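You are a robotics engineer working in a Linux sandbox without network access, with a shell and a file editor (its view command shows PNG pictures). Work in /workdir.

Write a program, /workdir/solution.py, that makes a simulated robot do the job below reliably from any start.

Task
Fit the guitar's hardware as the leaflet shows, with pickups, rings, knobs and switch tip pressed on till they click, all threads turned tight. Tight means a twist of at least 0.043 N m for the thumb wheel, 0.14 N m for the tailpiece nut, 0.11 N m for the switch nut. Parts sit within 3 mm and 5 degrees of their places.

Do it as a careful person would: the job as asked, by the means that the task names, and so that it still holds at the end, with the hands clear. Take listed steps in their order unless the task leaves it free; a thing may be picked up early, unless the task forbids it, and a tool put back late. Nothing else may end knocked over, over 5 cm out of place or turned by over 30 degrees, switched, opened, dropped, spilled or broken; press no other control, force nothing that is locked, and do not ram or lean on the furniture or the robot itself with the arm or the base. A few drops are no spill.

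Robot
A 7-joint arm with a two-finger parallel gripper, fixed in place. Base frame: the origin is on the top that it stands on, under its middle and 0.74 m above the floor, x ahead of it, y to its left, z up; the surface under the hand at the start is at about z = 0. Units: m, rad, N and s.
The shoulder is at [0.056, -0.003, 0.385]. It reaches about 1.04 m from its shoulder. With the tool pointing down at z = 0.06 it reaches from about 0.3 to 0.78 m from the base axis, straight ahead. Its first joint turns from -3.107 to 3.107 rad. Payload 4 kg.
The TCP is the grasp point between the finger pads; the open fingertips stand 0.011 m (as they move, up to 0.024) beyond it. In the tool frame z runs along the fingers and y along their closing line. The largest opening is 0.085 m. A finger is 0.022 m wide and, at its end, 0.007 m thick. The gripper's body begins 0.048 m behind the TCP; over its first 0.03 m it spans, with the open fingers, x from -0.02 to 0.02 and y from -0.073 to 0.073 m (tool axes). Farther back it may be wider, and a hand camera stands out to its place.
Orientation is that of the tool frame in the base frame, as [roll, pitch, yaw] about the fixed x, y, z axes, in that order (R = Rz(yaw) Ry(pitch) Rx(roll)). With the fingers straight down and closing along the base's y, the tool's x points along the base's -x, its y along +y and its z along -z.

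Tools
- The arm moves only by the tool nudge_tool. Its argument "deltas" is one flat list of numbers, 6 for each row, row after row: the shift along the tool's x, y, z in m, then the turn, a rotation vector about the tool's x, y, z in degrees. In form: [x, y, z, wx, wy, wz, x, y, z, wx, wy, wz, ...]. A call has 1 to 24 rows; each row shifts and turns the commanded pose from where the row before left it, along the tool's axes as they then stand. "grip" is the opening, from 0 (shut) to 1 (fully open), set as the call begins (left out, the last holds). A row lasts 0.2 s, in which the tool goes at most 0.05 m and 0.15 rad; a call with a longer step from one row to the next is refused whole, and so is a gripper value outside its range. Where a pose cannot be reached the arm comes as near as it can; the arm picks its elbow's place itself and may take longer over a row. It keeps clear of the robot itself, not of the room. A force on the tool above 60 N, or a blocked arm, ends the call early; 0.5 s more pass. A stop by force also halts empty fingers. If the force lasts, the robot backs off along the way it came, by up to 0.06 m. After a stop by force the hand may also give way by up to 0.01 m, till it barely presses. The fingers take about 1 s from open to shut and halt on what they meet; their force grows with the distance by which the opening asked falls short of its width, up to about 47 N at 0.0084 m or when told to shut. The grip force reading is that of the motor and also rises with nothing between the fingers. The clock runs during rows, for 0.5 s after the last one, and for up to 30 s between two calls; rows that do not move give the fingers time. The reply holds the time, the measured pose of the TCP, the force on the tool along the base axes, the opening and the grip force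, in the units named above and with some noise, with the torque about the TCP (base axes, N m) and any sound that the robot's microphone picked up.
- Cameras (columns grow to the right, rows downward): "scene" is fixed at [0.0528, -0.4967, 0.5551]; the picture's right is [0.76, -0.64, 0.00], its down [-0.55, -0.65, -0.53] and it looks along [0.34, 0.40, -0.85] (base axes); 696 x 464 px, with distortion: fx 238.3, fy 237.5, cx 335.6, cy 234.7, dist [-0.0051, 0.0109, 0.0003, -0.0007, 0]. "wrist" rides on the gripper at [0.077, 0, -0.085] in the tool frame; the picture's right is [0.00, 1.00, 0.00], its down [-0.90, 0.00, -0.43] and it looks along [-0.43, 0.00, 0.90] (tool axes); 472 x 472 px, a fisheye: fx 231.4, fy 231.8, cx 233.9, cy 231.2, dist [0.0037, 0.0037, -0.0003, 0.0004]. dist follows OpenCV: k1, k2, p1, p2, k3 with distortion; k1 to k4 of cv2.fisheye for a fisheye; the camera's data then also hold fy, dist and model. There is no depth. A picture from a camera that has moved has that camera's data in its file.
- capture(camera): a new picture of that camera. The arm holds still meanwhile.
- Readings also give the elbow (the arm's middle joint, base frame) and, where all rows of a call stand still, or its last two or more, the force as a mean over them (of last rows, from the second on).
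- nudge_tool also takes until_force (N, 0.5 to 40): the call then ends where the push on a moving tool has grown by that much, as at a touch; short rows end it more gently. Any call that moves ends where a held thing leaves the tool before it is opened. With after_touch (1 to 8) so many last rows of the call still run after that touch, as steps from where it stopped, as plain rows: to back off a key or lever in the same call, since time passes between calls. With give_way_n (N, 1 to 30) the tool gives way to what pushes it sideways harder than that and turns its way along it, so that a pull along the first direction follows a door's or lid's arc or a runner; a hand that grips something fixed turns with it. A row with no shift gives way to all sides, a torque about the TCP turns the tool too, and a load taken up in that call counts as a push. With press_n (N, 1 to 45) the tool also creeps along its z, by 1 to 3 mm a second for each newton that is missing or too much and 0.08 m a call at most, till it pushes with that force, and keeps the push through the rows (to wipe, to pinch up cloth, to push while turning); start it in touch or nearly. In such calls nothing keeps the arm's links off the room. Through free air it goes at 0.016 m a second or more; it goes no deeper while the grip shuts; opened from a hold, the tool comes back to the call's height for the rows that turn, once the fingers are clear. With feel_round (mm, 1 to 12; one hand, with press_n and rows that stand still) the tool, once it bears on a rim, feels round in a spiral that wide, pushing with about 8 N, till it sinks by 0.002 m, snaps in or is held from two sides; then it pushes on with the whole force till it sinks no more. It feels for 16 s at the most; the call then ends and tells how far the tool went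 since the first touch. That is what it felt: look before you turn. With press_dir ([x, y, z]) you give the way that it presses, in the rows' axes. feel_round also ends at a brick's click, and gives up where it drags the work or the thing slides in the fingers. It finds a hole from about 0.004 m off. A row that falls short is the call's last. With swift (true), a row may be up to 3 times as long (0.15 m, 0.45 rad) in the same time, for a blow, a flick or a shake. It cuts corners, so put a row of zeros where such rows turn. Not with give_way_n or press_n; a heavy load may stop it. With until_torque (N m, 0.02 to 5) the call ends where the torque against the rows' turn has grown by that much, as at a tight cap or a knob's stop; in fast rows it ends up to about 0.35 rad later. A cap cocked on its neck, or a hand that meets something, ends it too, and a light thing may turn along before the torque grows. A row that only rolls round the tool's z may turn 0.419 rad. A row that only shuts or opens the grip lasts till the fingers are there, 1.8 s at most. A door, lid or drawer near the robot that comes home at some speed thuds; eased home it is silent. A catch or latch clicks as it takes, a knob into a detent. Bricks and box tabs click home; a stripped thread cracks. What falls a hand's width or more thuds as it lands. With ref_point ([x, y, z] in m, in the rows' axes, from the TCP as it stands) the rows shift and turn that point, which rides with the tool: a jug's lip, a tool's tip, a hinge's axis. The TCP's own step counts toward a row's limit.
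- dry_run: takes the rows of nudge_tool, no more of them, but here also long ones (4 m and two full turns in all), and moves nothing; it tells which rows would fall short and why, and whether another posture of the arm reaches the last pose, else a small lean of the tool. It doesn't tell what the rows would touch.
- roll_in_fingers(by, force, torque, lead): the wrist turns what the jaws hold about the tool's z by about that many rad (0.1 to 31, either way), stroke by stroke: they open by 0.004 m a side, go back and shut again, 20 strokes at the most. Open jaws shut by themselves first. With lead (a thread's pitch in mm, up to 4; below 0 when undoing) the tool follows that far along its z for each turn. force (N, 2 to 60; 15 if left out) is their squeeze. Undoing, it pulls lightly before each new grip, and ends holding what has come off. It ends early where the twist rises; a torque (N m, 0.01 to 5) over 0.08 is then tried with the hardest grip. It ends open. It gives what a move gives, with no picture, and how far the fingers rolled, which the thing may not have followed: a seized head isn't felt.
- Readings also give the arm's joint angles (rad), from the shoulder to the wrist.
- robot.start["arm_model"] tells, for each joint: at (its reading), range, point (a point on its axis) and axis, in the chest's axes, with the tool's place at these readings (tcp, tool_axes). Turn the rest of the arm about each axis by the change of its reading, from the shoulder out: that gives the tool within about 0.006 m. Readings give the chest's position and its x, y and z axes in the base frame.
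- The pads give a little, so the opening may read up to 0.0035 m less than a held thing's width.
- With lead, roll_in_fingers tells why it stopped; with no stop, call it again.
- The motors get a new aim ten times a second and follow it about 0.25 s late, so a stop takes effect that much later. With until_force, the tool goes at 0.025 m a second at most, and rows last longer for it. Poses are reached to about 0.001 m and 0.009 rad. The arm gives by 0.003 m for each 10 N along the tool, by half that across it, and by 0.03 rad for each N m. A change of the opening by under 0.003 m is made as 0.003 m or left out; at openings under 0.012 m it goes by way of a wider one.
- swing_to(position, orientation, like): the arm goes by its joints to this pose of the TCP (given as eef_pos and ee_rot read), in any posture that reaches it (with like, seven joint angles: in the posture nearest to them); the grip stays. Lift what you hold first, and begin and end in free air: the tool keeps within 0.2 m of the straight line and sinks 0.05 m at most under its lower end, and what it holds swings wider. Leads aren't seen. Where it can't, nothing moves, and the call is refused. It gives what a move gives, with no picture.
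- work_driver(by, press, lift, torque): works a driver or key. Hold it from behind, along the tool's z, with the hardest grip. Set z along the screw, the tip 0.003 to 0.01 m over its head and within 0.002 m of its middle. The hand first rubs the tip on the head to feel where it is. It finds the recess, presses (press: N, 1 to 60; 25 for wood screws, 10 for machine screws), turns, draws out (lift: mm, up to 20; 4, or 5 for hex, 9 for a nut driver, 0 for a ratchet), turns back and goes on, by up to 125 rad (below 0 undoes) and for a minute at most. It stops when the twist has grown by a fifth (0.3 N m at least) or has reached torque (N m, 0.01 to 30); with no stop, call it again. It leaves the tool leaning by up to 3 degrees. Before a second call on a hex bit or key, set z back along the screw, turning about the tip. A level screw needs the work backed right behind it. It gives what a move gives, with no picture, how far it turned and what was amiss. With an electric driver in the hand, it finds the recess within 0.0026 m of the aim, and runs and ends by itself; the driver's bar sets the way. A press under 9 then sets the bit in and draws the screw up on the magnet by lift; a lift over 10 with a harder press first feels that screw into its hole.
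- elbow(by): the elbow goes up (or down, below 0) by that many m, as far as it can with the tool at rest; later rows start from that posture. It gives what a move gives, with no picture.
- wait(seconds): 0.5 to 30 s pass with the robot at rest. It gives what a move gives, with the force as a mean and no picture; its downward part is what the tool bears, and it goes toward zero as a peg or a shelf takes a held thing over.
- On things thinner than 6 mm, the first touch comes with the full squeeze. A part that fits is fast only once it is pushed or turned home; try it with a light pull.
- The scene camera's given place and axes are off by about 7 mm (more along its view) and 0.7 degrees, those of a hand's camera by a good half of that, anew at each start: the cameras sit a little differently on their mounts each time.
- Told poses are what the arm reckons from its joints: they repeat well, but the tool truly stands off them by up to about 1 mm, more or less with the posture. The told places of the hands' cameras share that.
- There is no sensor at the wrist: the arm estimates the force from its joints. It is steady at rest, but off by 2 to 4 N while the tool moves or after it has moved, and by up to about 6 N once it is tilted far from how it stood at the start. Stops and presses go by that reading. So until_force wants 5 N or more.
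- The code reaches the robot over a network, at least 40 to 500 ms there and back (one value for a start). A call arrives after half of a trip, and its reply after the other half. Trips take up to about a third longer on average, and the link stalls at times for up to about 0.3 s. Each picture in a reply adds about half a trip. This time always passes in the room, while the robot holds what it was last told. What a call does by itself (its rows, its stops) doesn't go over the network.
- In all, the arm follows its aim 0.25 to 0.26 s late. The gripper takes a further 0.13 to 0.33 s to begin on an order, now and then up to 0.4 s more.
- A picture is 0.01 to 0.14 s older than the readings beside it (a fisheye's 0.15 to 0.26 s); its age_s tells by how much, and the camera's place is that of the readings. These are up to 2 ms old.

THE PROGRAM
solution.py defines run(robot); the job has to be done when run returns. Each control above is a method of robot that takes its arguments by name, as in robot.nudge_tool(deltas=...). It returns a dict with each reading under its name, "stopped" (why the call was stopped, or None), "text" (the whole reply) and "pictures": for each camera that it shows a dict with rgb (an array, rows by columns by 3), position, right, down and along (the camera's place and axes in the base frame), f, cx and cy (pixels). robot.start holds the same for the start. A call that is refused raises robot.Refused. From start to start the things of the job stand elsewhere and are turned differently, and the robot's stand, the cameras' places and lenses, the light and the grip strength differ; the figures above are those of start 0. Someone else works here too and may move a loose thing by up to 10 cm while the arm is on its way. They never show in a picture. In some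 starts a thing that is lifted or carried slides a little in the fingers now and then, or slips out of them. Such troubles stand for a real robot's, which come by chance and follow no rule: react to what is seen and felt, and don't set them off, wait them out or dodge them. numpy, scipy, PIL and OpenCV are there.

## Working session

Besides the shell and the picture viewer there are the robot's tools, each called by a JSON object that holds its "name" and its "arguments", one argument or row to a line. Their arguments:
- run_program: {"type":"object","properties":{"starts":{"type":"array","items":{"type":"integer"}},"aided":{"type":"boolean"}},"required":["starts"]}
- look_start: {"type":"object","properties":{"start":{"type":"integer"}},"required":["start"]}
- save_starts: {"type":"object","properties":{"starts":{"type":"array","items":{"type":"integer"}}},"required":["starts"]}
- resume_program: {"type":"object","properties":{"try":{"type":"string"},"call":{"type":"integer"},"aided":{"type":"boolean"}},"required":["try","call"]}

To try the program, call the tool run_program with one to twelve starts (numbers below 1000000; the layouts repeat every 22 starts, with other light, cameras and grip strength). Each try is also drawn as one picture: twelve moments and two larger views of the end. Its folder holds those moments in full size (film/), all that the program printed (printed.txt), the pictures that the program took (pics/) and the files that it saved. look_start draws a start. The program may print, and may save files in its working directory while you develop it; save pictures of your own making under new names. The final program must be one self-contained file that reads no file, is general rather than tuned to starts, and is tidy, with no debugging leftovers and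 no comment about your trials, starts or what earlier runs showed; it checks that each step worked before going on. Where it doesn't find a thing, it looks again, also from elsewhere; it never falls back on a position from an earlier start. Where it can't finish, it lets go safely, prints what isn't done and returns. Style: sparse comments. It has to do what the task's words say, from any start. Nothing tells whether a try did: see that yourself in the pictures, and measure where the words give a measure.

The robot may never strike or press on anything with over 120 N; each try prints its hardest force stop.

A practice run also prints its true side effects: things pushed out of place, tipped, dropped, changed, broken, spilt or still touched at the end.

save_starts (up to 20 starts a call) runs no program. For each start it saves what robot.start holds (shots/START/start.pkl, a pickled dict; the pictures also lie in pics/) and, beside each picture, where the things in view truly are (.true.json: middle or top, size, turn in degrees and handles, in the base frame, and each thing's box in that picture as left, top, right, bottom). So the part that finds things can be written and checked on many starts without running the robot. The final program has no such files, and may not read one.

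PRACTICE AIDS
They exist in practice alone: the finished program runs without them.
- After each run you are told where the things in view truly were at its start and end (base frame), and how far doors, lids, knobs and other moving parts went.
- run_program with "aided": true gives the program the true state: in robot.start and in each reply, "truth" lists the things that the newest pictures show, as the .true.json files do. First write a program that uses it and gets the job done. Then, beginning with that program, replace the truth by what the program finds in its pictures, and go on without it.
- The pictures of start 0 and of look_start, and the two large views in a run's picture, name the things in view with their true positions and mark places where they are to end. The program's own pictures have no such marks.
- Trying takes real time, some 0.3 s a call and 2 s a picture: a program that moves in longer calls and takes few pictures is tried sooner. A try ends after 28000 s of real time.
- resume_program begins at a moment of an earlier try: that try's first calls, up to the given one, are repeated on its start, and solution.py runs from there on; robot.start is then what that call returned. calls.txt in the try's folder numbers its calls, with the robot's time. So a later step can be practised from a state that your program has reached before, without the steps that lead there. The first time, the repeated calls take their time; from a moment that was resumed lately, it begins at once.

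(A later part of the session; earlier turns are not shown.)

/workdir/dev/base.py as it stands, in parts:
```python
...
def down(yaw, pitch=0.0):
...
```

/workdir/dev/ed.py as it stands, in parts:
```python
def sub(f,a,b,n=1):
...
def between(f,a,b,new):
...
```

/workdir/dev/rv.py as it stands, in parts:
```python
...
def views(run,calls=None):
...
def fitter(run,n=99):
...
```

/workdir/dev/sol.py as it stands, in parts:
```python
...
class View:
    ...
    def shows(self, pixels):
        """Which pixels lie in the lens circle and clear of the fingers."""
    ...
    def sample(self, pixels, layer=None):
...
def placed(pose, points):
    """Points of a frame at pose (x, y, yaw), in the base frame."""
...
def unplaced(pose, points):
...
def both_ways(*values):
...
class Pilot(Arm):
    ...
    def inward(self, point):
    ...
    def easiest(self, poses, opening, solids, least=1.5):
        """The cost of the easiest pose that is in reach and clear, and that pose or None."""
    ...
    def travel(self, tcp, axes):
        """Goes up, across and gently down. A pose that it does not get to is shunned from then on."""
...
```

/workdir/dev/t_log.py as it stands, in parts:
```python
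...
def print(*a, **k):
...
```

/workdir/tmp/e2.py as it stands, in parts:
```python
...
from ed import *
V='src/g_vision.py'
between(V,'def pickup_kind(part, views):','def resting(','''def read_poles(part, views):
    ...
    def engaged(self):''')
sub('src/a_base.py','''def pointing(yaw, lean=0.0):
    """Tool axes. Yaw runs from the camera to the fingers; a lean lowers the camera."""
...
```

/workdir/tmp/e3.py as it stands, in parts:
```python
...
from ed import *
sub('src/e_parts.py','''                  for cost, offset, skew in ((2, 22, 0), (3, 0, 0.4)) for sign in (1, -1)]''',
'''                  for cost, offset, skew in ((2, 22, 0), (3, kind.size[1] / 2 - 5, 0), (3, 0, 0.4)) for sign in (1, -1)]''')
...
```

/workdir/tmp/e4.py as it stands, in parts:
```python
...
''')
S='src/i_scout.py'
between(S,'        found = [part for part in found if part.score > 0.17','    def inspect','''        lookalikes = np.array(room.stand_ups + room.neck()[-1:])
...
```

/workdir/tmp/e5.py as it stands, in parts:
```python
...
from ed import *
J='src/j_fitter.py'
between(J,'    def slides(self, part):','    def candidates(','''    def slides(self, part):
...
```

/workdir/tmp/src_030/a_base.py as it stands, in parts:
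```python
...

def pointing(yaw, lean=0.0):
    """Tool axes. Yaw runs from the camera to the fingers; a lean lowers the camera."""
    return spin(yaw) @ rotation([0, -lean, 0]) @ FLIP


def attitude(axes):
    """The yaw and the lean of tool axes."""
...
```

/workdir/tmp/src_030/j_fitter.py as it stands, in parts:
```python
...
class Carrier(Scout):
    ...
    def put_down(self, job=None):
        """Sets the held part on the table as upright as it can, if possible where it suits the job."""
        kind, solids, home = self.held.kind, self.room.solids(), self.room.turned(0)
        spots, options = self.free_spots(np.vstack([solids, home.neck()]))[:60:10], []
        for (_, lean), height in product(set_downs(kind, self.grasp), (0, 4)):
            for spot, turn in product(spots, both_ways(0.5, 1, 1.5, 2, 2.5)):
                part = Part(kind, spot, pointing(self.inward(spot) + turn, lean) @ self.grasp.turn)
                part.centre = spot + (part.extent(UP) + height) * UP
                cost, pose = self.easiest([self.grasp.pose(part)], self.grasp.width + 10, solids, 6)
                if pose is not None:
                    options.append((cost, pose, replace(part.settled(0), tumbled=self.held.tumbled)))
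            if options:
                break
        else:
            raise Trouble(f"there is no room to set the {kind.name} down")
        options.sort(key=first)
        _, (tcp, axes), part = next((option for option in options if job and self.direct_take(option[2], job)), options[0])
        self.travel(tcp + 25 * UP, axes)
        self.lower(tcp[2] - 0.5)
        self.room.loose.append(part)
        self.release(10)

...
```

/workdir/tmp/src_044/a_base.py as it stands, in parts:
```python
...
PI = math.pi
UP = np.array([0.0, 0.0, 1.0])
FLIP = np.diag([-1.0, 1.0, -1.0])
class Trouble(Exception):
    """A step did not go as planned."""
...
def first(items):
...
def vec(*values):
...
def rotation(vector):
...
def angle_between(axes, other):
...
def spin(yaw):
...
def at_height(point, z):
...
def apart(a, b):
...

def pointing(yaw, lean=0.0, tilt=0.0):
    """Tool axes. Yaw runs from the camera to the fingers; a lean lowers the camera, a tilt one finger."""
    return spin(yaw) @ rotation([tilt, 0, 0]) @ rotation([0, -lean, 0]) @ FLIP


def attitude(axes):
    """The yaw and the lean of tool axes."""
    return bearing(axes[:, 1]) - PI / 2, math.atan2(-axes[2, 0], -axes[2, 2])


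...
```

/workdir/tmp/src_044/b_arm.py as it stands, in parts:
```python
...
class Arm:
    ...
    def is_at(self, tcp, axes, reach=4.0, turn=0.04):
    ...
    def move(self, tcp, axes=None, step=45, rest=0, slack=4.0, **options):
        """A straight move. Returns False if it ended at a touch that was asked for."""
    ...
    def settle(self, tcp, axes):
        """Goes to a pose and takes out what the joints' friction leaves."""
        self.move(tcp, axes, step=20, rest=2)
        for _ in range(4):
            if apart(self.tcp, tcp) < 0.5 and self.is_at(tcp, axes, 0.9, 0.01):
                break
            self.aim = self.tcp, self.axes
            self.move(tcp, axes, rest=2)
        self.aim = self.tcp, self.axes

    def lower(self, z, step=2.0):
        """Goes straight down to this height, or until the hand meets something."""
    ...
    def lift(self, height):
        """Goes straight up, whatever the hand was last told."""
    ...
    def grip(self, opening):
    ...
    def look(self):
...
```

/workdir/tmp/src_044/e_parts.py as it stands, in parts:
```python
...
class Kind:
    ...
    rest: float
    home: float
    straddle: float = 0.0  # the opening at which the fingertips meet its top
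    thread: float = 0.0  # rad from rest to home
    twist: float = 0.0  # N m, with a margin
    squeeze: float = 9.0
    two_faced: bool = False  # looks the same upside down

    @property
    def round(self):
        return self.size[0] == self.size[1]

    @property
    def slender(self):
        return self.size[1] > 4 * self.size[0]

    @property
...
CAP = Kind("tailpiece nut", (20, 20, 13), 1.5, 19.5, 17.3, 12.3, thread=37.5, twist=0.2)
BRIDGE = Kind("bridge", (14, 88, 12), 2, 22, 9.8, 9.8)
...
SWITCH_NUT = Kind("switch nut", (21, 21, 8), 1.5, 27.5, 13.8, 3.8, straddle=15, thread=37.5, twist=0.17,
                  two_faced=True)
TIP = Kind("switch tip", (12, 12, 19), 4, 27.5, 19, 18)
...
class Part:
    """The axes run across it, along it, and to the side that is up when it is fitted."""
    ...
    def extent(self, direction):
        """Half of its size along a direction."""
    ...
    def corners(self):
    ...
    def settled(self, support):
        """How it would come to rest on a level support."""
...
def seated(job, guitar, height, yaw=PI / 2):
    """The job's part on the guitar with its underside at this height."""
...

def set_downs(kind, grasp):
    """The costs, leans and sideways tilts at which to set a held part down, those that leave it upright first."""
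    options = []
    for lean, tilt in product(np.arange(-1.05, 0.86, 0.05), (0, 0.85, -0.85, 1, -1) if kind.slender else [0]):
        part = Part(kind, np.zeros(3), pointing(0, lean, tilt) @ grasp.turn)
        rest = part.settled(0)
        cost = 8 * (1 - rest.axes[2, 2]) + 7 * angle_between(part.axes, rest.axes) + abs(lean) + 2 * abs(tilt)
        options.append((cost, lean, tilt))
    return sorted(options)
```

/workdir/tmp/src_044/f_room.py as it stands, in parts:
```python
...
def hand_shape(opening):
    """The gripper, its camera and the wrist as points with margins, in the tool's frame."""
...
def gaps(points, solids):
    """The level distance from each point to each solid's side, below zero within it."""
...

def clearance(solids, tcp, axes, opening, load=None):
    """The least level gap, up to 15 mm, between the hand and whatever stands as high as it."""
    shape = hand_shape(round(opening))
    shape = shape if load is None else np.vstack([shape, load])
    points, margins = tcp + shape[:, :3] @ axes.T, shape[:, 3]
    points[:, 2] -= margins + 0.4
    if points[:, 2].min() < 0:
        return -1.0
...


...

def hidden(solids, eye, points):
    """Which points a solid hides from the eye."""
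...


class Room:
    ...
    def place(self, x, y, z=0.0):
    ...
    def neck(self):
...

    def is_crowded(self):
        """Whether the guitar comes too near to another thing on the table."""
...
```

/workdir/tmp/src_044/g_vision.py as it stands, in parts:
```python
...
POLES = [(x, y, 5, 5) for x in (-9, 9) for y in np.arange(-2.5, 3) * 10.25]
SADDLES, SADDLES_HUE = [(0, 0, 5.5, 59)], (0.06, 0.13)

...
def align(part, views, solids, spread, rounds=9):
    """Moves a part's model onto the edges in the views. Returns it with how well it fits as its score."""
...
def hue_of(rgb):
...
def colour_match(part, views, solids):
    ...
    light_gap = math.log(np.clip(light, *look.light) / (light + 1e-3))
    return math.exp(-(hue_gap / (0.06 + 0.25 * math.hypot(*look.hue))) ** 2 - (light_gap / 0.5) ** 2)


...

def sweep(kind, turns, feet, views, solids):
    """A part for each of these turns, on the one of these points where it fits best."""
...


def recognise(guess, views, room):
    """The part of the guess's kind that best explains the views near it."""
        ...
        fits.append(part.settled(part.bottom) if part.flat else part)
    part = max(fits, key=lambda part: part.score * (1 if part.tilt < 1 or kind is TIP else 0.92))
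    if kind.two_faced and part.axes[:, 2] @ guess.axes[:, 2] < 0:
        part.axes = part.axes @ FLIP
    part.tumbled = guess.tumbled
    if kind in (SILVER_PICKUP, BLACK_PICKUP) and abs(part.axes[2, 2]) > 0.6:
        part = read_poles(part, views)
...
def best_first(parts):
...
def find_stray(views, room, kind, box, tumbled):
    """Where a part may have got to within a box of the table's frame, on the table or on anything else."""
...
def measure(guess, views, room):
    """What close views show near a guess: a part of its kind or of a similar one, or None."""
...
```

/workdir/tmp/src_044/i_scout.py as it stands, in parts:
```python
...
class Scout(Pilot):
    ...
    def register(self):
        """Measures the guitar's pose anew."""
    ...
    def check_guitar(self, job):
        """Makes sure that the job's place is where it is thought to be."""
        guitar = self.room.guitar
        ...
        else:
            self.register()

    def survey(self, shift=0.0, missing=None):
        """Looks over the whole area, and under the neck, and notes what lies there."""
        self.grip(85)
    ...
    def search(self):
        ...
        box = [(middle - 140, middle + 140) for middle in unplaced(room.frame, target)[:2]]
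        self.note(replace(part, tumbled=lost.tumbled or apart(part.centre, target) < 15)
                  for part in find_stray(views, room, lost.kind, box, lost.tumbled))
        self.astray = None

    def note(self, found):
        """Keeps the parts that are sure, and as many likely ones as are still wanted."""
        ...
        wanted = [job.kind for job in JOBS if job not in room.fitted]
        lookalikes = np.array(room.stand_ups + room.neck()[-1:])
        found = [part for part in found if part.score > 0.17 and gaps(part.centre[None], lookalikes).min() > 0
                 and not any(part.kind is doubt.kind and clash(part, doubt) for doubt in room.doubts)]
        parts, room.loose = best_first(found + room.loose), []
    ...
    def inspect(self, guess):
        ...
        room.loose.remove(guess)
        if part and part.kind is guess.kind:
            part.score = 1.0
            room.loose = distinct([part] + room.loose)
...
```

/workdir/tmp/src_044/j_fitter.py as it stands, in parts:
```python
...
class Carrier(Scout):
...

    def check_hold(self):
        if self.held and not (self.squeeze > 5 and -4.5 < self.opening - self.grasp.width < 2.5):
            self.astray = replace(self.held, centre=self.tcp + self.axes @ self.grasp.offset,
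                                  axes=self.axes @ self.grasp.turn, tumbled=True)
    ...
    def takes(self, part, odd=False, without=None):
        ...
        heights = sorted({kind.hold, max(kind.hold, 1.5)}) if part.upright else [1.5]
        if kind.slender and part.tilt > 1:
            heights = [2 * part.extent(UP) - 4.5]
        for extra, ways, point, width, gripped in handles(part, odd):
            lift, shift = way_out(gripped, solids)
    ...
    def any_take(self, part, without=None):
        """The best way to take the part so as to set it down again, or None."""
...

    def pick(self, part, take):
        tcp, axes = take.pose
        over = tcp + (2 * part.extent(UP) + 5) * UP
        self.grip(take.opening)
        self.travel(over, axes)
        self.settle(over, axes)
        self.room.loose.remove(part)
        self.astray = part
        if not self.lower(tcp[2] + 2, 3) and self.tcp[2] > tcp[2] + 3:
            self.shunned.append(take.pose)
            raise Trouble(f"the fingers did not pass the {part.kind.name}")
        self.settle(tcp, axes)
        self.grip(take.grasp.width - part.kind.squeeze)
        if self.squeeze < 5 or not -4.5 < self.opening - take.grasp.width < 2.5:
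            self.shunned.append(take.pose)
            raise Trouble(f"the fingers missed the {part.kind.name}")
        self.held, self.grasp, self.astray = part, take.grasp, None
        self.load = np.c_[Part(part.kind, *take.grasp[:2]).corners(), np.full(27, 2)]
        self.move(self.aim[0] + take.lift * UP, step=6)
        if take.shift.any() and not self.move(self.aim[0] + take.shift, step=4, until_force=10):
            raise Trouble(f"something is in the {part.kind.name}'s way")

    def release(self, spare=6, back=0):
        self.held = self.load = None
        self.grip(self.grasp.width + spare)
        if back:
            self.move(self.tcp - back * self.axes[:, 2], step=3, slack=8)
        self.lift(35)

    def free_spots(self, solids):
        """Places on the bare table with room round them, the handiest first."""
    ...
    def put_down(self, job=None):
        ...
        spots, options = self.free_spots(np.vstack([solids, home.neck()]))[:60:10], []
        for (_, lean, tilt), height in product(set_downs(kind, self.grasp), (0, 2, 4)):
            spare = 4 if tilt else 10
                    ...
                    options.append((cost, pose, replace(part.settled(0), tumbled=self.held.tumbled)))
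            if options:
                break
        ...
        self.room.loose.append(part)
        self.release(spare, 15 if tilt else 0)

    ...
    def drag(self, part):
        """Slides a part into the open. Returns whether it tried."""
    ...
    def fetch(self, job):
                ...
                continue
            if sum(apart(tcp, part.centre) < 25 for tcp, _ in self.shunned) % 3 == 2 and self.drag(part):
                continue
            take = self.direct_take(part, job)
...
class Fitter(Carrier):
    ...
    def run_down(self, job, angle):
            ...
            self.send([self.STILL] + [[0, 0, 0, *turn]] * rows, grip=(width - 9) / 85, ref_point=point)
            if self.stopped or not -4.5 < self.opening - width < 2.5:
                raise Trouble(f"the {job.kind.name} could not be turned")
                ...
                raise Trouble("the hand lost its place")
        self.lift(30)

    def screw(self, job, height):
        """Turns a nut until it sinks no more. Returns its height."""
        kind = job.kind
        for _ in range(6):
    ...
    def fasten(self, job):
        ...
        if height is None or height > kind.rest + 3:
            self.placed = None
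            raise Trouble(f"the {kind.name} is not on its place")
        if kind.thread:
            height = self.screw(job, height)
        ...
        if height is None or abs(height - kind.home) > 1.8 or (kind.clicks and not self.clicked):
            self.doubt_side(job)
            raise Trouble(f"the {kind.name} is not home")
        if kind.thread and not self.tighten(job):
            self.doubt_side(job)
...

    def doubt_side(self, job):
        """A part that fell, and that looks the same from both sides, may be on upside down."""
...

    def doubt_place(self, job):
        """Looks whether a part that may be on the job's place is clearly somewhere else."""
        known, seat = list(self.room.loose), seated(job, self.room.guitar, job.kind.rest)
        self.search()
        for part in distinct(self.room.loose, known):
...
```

```bash
cd /workdir && cat > tmp/e1.py <<'E'
import sys; sys.path.insert(0,'dev')
from ed import *
# no sideways tilt any more
between('src/a_base.py','def pointing(','def attitude','''def pointing(yaw, lean=0.0):
    """Tool axes. Yaw runs from the camera to the fingers; a lean lowers the camera."""
    return spin(yaw) @ rotation([0, -lean, 0]) @ FLIP


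''')
between('src/e_parts.py','    @property\n    def slender','    @property\n    def engaged','')
between('src/e_parts.py','\n\ndef set_downs',None,'')
sub('src/f_room.py','''def clearance(solids, tcp, axes, opening, load=None):
    """The least level gap, up to 15 mm, between the hand and whatever stands as high as it."""
    shape = hand_shape(round(opening))
    shape = shape if load is None else np.vstack([shape, load])
    points, margins = tcp + shape[:, :3] @ axes.T, shape[:, 3]
    points[:, 2] -= margins + 0.4
''','''def hand_points(tcp, axes, opening, load=None):
    """The hand's points at a pose, each lowered by its margin, and their margins."""
    shape = hand_shape(round(opening))
    shape = shape if load is None else np.vstack([shape, load])
    return tcp + shape[:, :3] @ axes.T - (shape[:, 3:] + 0.4) * UP, shape[:, 3]


def clearance(solids, tcp, axes, opening, load=None):
    """The least level gap, up to 15 mm, between the hand and whatever stands as high as it."""
    points, margins = hand_points(tcp, axes, opening, load)
''')
sub('src/f_room.py','def hidden(solids','''def set_downs(kind, grasp):
    """The costs, leans and heights of its centre at which to let a held part go, those that right it first."""
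    options = []
    for lean in np.arange(-1.05, 0.86, 0.05):
        part = Part(kind, np.zeros(3), pointing(0, lean) @ grasp.turn)
        rest, height = part.settled(0), part.extent(UP)
        fall = max(0, 0.1 - height - hand_points(*grasp.pose(part), grasp.width)[0][:, 2].min())
        cost = 12 * (1 - rest.axes[2, 2]) + 10 * angle_between(part.axes, rest.axes) + abs(lean) + fall ** 2 / 10
        options.append((cost, lean, height + fall))
    return sorted(options)


def hidden(solids''')
J='src/j_fitter.py'
sub(J,'''        if kind.slender and part.tilt > 1:
            heights = [2 * part.extent(UP) - 4.5]
''','')
between(J,'    def pick(self','    def free_spots','''    def pick(self, part, take):
        tcp, axes = take.pose
        over = tcp + (2 * part.extent(UP) + 5) * UP
        self.grip(take.opening)
        self.travel(over, axes)
        self.settle(over, axes)
        self.room.loose.remove(part)
        self.astray = part
        self.shunned.append(take.pose)
        if not self.lower(tcp[2] + 2, 3) and self.tcp[2] > tcp[2] + 3:
            raise Trouble(f"the fingers did not pass the {part.kind.name}")
        self.settle(tcp, axes)
        self.grip(take.grasp.width - part.kind.squeeze)
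        if not self.holds(take.grasp.width, 0 if part.upright else 2):
            raise Trouble(f"the fingers missed the {part.kind.name}")
        self.held, self.grasp, self.astray = part, take.grasp, None
        self.load = np.c_[Part(part.kind, *take.grasp[:2]).corners(), np.full(27, 2)]
        self.move(self.aim[0] + take.lift * UP, step=6)
        if take.shift.any() and not self.move(self.aim[0] + take.shift, step=4, until_force=10):
            raise Trouble(f"something is in the {part.kind.name}'s way")
        self.shunned.pop()

    def release(self, spare=6):
        self.held = self.load = None
        self.grip(self.grasp.width + spare)
        self.lift(35)

''')
sub(J,'''    def check_hold(self):
        if self.held and not (self.squeeze > 5 and -4.5 < self.opening - self.grasp.width < 2.5):
''','''    def holds(self, width, slack=0.0):
        return self.squeeze > 5 and -4.5 - slack < self.opening - width < 2.5 + slack

    def check_hold(self):
        if self.held and not self.holds(self.grasp.width, 0 if self.held.upright else 2):
''')
between(J,'        for (_, lean, tilt), height','            if options:','''        for _, lean, height in set_downs(kind, self.grasp):
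            for spot, turn in product(spots, both_ways(0.5, 1, 1.5, 2, 2.5)):
                part = Part(kind, spot + height * UP, pointing(self.inward(spot) + turn, lean) @ self.grasp.turn)
                cost, pose = self.easiest([self.grasp.pose(part)], self.grasp.width + 10, solids, 6)
                if pose is not None:
                    options.append((cost, pose, replace(part.settled(0), tumbled=self.held.tumbled or part.tilt > 0.1)))
''')
sub(J,'self.release(spare, 15 if tilt else 0)','self.release(10)')
sub(J,'''            if sum(apart(tcp, part.centre) < 25 for tcp, _ in self.shunned) % 3 == 2 and self.drag(part):
''','''            failures = sum(apart(tcp, part.centre) < 15 + part.kind.size[1] / 2 for tcp, _ in self.shunned)
            if failures % 3 == 2 and self.drag(part):
''')
sub(J,'''            self.placed = None
            raise Trouble(f"the {kind.name} is not on its place")
''','''            self.lift(30)
            if self.check_guitar(job):
                self.placed = None
            raise Trouble(f"the {kind.name} is not on its place")
''')
sub(J,'''            self.doubt_side(job)
            raise Trouble(f"the {kind.name} is not home")
''','''            raise Trouble(f"the {kind.name} is not home")
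''')
sub(J,'''            self.doubt_side(job)
            raise Trouble(f"the {kind.name} is not tight")
''','''            if kind.two_faced and self.placed.tumbled:
                self.take_off(job)
            raise Trouble(f"the {kind.name} is not tight")
''')
between(J,'    def doubt_side','    def doubt_place','''    def take_off(self, job):
        """Takes off a nut that fell and now finds no thread, as it is on upside down."""
        nut = seated(job, self.room.guitar, job.kind.home)
        nut.axes, nut.tumbled = nut.axes @ FLIP, True
        self.room.loose.append(nut)
        self.placed = self.astray = None
        take = self.any_take(nut)
        if take:
            self.pick(nut, take)

''')
sub(J,'''        known, seat = list(self.room.loose), seated(job, self.room.guitar, job.kind.rest)
''','''        known, seat = list(self.room.loose), seated(job, self.room.guitar, job.kind.rest)
''')
sub(J,'if self.stopped or not -4.5 < self.opening - width < 2.5:','if self.stopped or not self.holds(width):')
S='src/i_scout.py'
sub(S,'"""Makes sure that the job\'s place is where it is thought to be."""','"""Makes sure where the job\'s place is. Returns whether it was thought to be there."""')
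sub(S,'''        else:
            self.register()
''','''        else:
            self.register()
        return apart(guitar.place(job.x, job.y), place) < 2.5
''')
sub(S,'''        self.note(replace(part, tumbled=lost.tumbled or apart(part.centre, target) < 15)
                  for part in find_stray(views, room, lost.kind, box, lost.tumbled))
''','''        found = find_stray(views, room, lost.kind, box, lost.tumbled)
        if lost.bottom < 1 and lost not in room.doubts:
            found.append(recognise(lost, views, room))
        self.note(replace(part, tumbled=lost.tumbled or apart(part.centre, target) < 15) for part in found)
''')
sub(S,'''        lookalikes = np.array(room.stand_ups + room.neck()[-1:])
        found = [part for part in found if part.score > 0.17 and gaps(part.centre[None], lookalikes).min() > 0
''','''        found = [part for part in found if part.score > 0.17 and not room.is_lookalike(part)
''')
sub(S,'''        if part and part.kind is guess.kind:
''','''        if part and part.kind is guess.kind and not room.is_lookalike(part):
''')
sub('src/f_room.py','    def is_crowded','''    def is_lookalike(self, part):
        """Whether what seems a part is rather a picture on the leaflet or a tuner."""
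        solids = self.stand_ups + self.neck()[-1:] * (part.kind in (CAP, SWITCH_NUT))
        return gaps(at_height(part.centre, 0)[None], np.array(solids)).min() < 3

    def is_crowded''')
sub('src/b_arm.py','''        self.move(tcp, axes, step=20, rest=2)
        for _ in range(4):
            if apart(self.tcp, tcp) < 0.5 and self.is_at(tcp, axes, 0.9, 0.01):
                break
''','''        self.move(tcp, axes, step=20, rest=2)
        for _ in range(4):
            if self.force[2] > 7 or (apart(self.tcp, tcp) < 0.5 and self.is_at(tcp, axes, 0.9, 0.01)):
                break
''')
V='src/g_vision.py'
sub(V,'''SADDLES, SADDLES_HUE =''','''SADDLES, SADDLES_HUE =''')
sub(V,'''    return math.exp(-(hue_gap / (0.06 + 0.25 * math.hypot(*look.hue))) ** 2 - (light_gap / 0.5) ** 2)
''','''    match = math.exp(-(hue_gap / (0.06 + 0.25 * math.hypot(*look.hue))) ** 2 - (light_gap / 0.5) ** 2)
    return match * (saddle_match(part, views) if part.kind is BRIDGE else 1)


def saddle_match(part, views):
    """Over 1 if gold is seen where the bridge shows its saddles, and under 1 if not."""
    saddles = part.centre + vec(*((0, y, 5) for _, y, _, _ in POLES[:6])) @ part.axes.T
    gold = []
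    for view in views:
        sight, pixels = view.place - part.centre, view.pixels(saddles)
        if part.axes[:, 2] @ sight > -0.1 * np.linalg.norm(sight):
            gold += list((hue_of(view.sample(pixels[None])[0]).sum(1) > 0.12)[view.shows(pixels)])
    return 0.7 + 0.6 * np.mean(gold) if gold else 1.0
''')
sub(V,'''    part = max(fits, key=lambda part: part.score * (1 if part.tilt < 1 or kind is TIP else 0.92))
''','''    part = max(fits, key=lambda part: part.score * (1 if part.tilt < 1 or kind is TIP else 0.92))
    if kind is BRIDGE and guess.tumbled:
        part = max((align(rolled, views, solids, (1.5, 1.5, 0.5, 0, 0, 0.01)) for rolled in rolls(part)),
                   key=lambda part: part.score * saddle_match(part, views))
''')
sub(V,'def sweep(kind','''def rolls(part):
    """The part on each of its long sides, with its length where it is."""
    along = part.axes[:, 1]
    across = np.cross(along, UP if abs(along[2]) < 0.9 else part.axes[:, 2])
    across /= np.linalg.norm(across)
    for roll in np.arange(4) * PI / 2:
        rolled = replace(part, axes=np.c_[across, along, np.cross(across, along)] @ rotation([0, roll, 0]))
        rolled.centre = part.centre + (rolled.extent(UP) - part.extent(UP)) * UP
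        yield rolled


def sweep(kind''')
E
python tmp/e1.py && grep -n "resting\b\|rolls" src/g_vision.py && cat > tmp/r16.py <<'E'
import sys; sys.path.insert(0,'dev')
from rv import *
import re
np.set_printoptions(suppress=True,precision=1,linewidth=200)
def case(run,job,lo,hi,loc,yaw=None):
    f=fitter(run,job); V=list(views(run,set(range(lo,hi+1))).values()); p=placed(f.room.frame,vec(*loc))
    T=[t for v in V for t in v.truth if t['name']=='guitar bridge']; t=T[0] if T else None
    found=best_first(find_stray(V,f.room,BRIDGE,[(loc[0]-100,loc[0]+100),(loc[1]-100,loc[1]+100)],True))
    m=measure(found[0],V,f.room)
    print(run,lo,loc,'truth tilt',t and t['tilt'],[('%.2f'%q.score,unplaced(f.room.frame,q.centre).round().tolist(),round(np.degrees(q.tilt))) for q in found[:3]],'->',m and ('%.2f'%m.score,unplaced(f.room.frame,m.centre),round(np.degrees(m.tilt)),m.axes[:,2]),flush=True)
case('044_start54',5,968,987,(180,-178,7)); case('044_start54',5,988,1007,(180,-178,7)); case('044_start54',5,1086,1107,(-312,-331,7))
case('044_start54',5,1172,1193,(-310,-332,7)); case('044_start57',5,2260,2281,(18,137,49)); case('044_start57',5,2282,2299,(18,137,49)); case('044_start60',5,948,967,(177,-95,8)); case('044_start60',5,1369,1389,(177,-95,8))
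E
python dev/build.py && python tmp/r16.py
```

```text
170:def resting(kind, tumbled):
173:    rolls = [0.0, PI] if tumbled and not kind.two_faced else [0.0]
174:    ways = list(product([0.0] if kind.round else np.arange(0, PI, step), rolls))
184:def rolls(part):
219:        turns, heights = resting(kind, guess.tumbled), supports
238:        part = max((align(rolled, views, solids, (1.5, 1.5, 0.5, 0, 0, 0.01)) for rolled in rolls(part)),
347:            for part in distinct(sweep(kind, resting(kind, tumbled), feet, near, solids[:0])[:8])[:2]:
044_start54 968 (180, -178, 7) truth tilt 90 [('0.56', [181.0, -178.0, 8.0], 90), ('0.56', [181.0, -178.0, 8.0], 90), ('0.20', [210.0, -97.0, 3.0], 173)] -> ('0.56', array([ 180.7, -177.7,    7.7]), 90, array([ 1. ,  0.1, -0. ]))
044_start54 988 (180, -178, 7) truth tilt 90 [('0.52', [181.0, -178.0, 8.0], 90), ('0.52', [181.0, -178.0, 8.0], 90), ('0.33', [252.0, -225.0, 4.0], 180)] -> ('0.52', array([ 181.1, -177.9,    7.8]), 90, array([ 1. ,  0.1, -0. ]))
044_start54 1086 (-312, -331, 7) truth tilt 143 [('0.25', [-313.0, -331.0, 4.0], 178), ('0.23', [-316.0, -332.0, 5.0], 90), ('0.18', [-267.0, -302.0, 6.0], 180)] -> None
044_start54 1172 (-310, -332, 7) truth tilt 180 [('0.47', [-309.0, -332.0, 6.0], 180), ('0.20', [-388.0, -233.0, 22.0], 163), ('0.19', [-263.0, -358.0, 6.0], 180)] -> ('0.47', array([-309.1, -332.1,    6.2]), 180, array([ 0.,  0., -1.]))
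044_start57 2260 (18, 137, 49) truth tilt 0 [('0.51', [19.0, 138.0, 45.0], 180), ('0.51', [19.0, 138.0, 46.0], 179), ('0.14', [54.0, 37.0, 36.0], 90)] -> ('0.51', array([ 18.9, 137.8,  45.7]), 179, array([-0., -0., -1.]))
044_start57 2282 (18, 137, 49) truth tilt 0 [('0.49', [19.0, 138.0, 45.0], 178), ('0.38', [13.0, 131.0, 35.0], 90), ('0.17', [29.0, 179.0, 50.0], 180)] -> ('0.62', array([ 18.7, 137.6,  48.3]), 3, array([-0., -0.,  1.]))
044_start60 948 (177, -95, 8) truth tilt 6 [('0.42', [176.0, -94.0, 8.0], 0), ('0.42', [176.0, -94.0, 8.0], 0), ('0.36', [282.0, -135.0, 8.0], 180)] -> ('0.49', array([176.3, -94. ,   8.2]), 0, array([0., 0., 1.]))
044_start60 1369 (177, -95, 8) truth tilt 6 [('0.51', [177.0, -94.0, 9.0], 0), ('0.32', [265.0, -67.0, 6.0], 180), ('0.27', [221.0, -109.0, 7.0], 180)] -> ('0.57', array([176.9, -93.6,   9.1]), 0, array([-0.,  0.,  1.]))
```

```bash
cd /workdir && wc -l src/*.py && ls dev runs 2>/dev/null | tail -80
```

```text
   90 src/a_base.py
  154 src/b_arm.py
   82 src/c_view.py
  139 src/d_guitar.py
  160 src/e_parts.py
  177 src/f_room.py
  384 src/g_vision.py
  110 src/h_pilot.py
  131 src/i_scout.py
  488 src/j_fitter.py
 1915 total
015_start2
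015_start20
015_start3
015_start8
016_start20
016_start8
017_start8
018_start8
019_start8
020_start8
021_start8
022_start1
023_start1
024_start1
025_start1
026_start0
026_start13
026_start19
026_start2
026_start20
026_start3
026_start4
026_start5
026_start7
026_start8
027_start7
028_start7
029_start7
030_start10
030_start11
030_start12
030_start14
030_start15
030_start16
030_start17
030_start18
030_start6
030_start9
031_start6
032_start6
033_start6
034_start6
035_start6
036_start6
037_start6
038_start6
039_start6
040_start6
041_start15
041_start16
041_start6
041_start9
042_start1
042_start15
042_start16
042_start2
042_start3
042_start4
042_start6
042_start9
043_start22
043_start25
043_start26
043_start27
043_start28
043_start29
043_start38
043_start41
043_start42
043_start43
044_start44
044_start45
044_start46
044_start51
044_start52
044_start54
044_start57
044_start58
044_start60
044_start61
```

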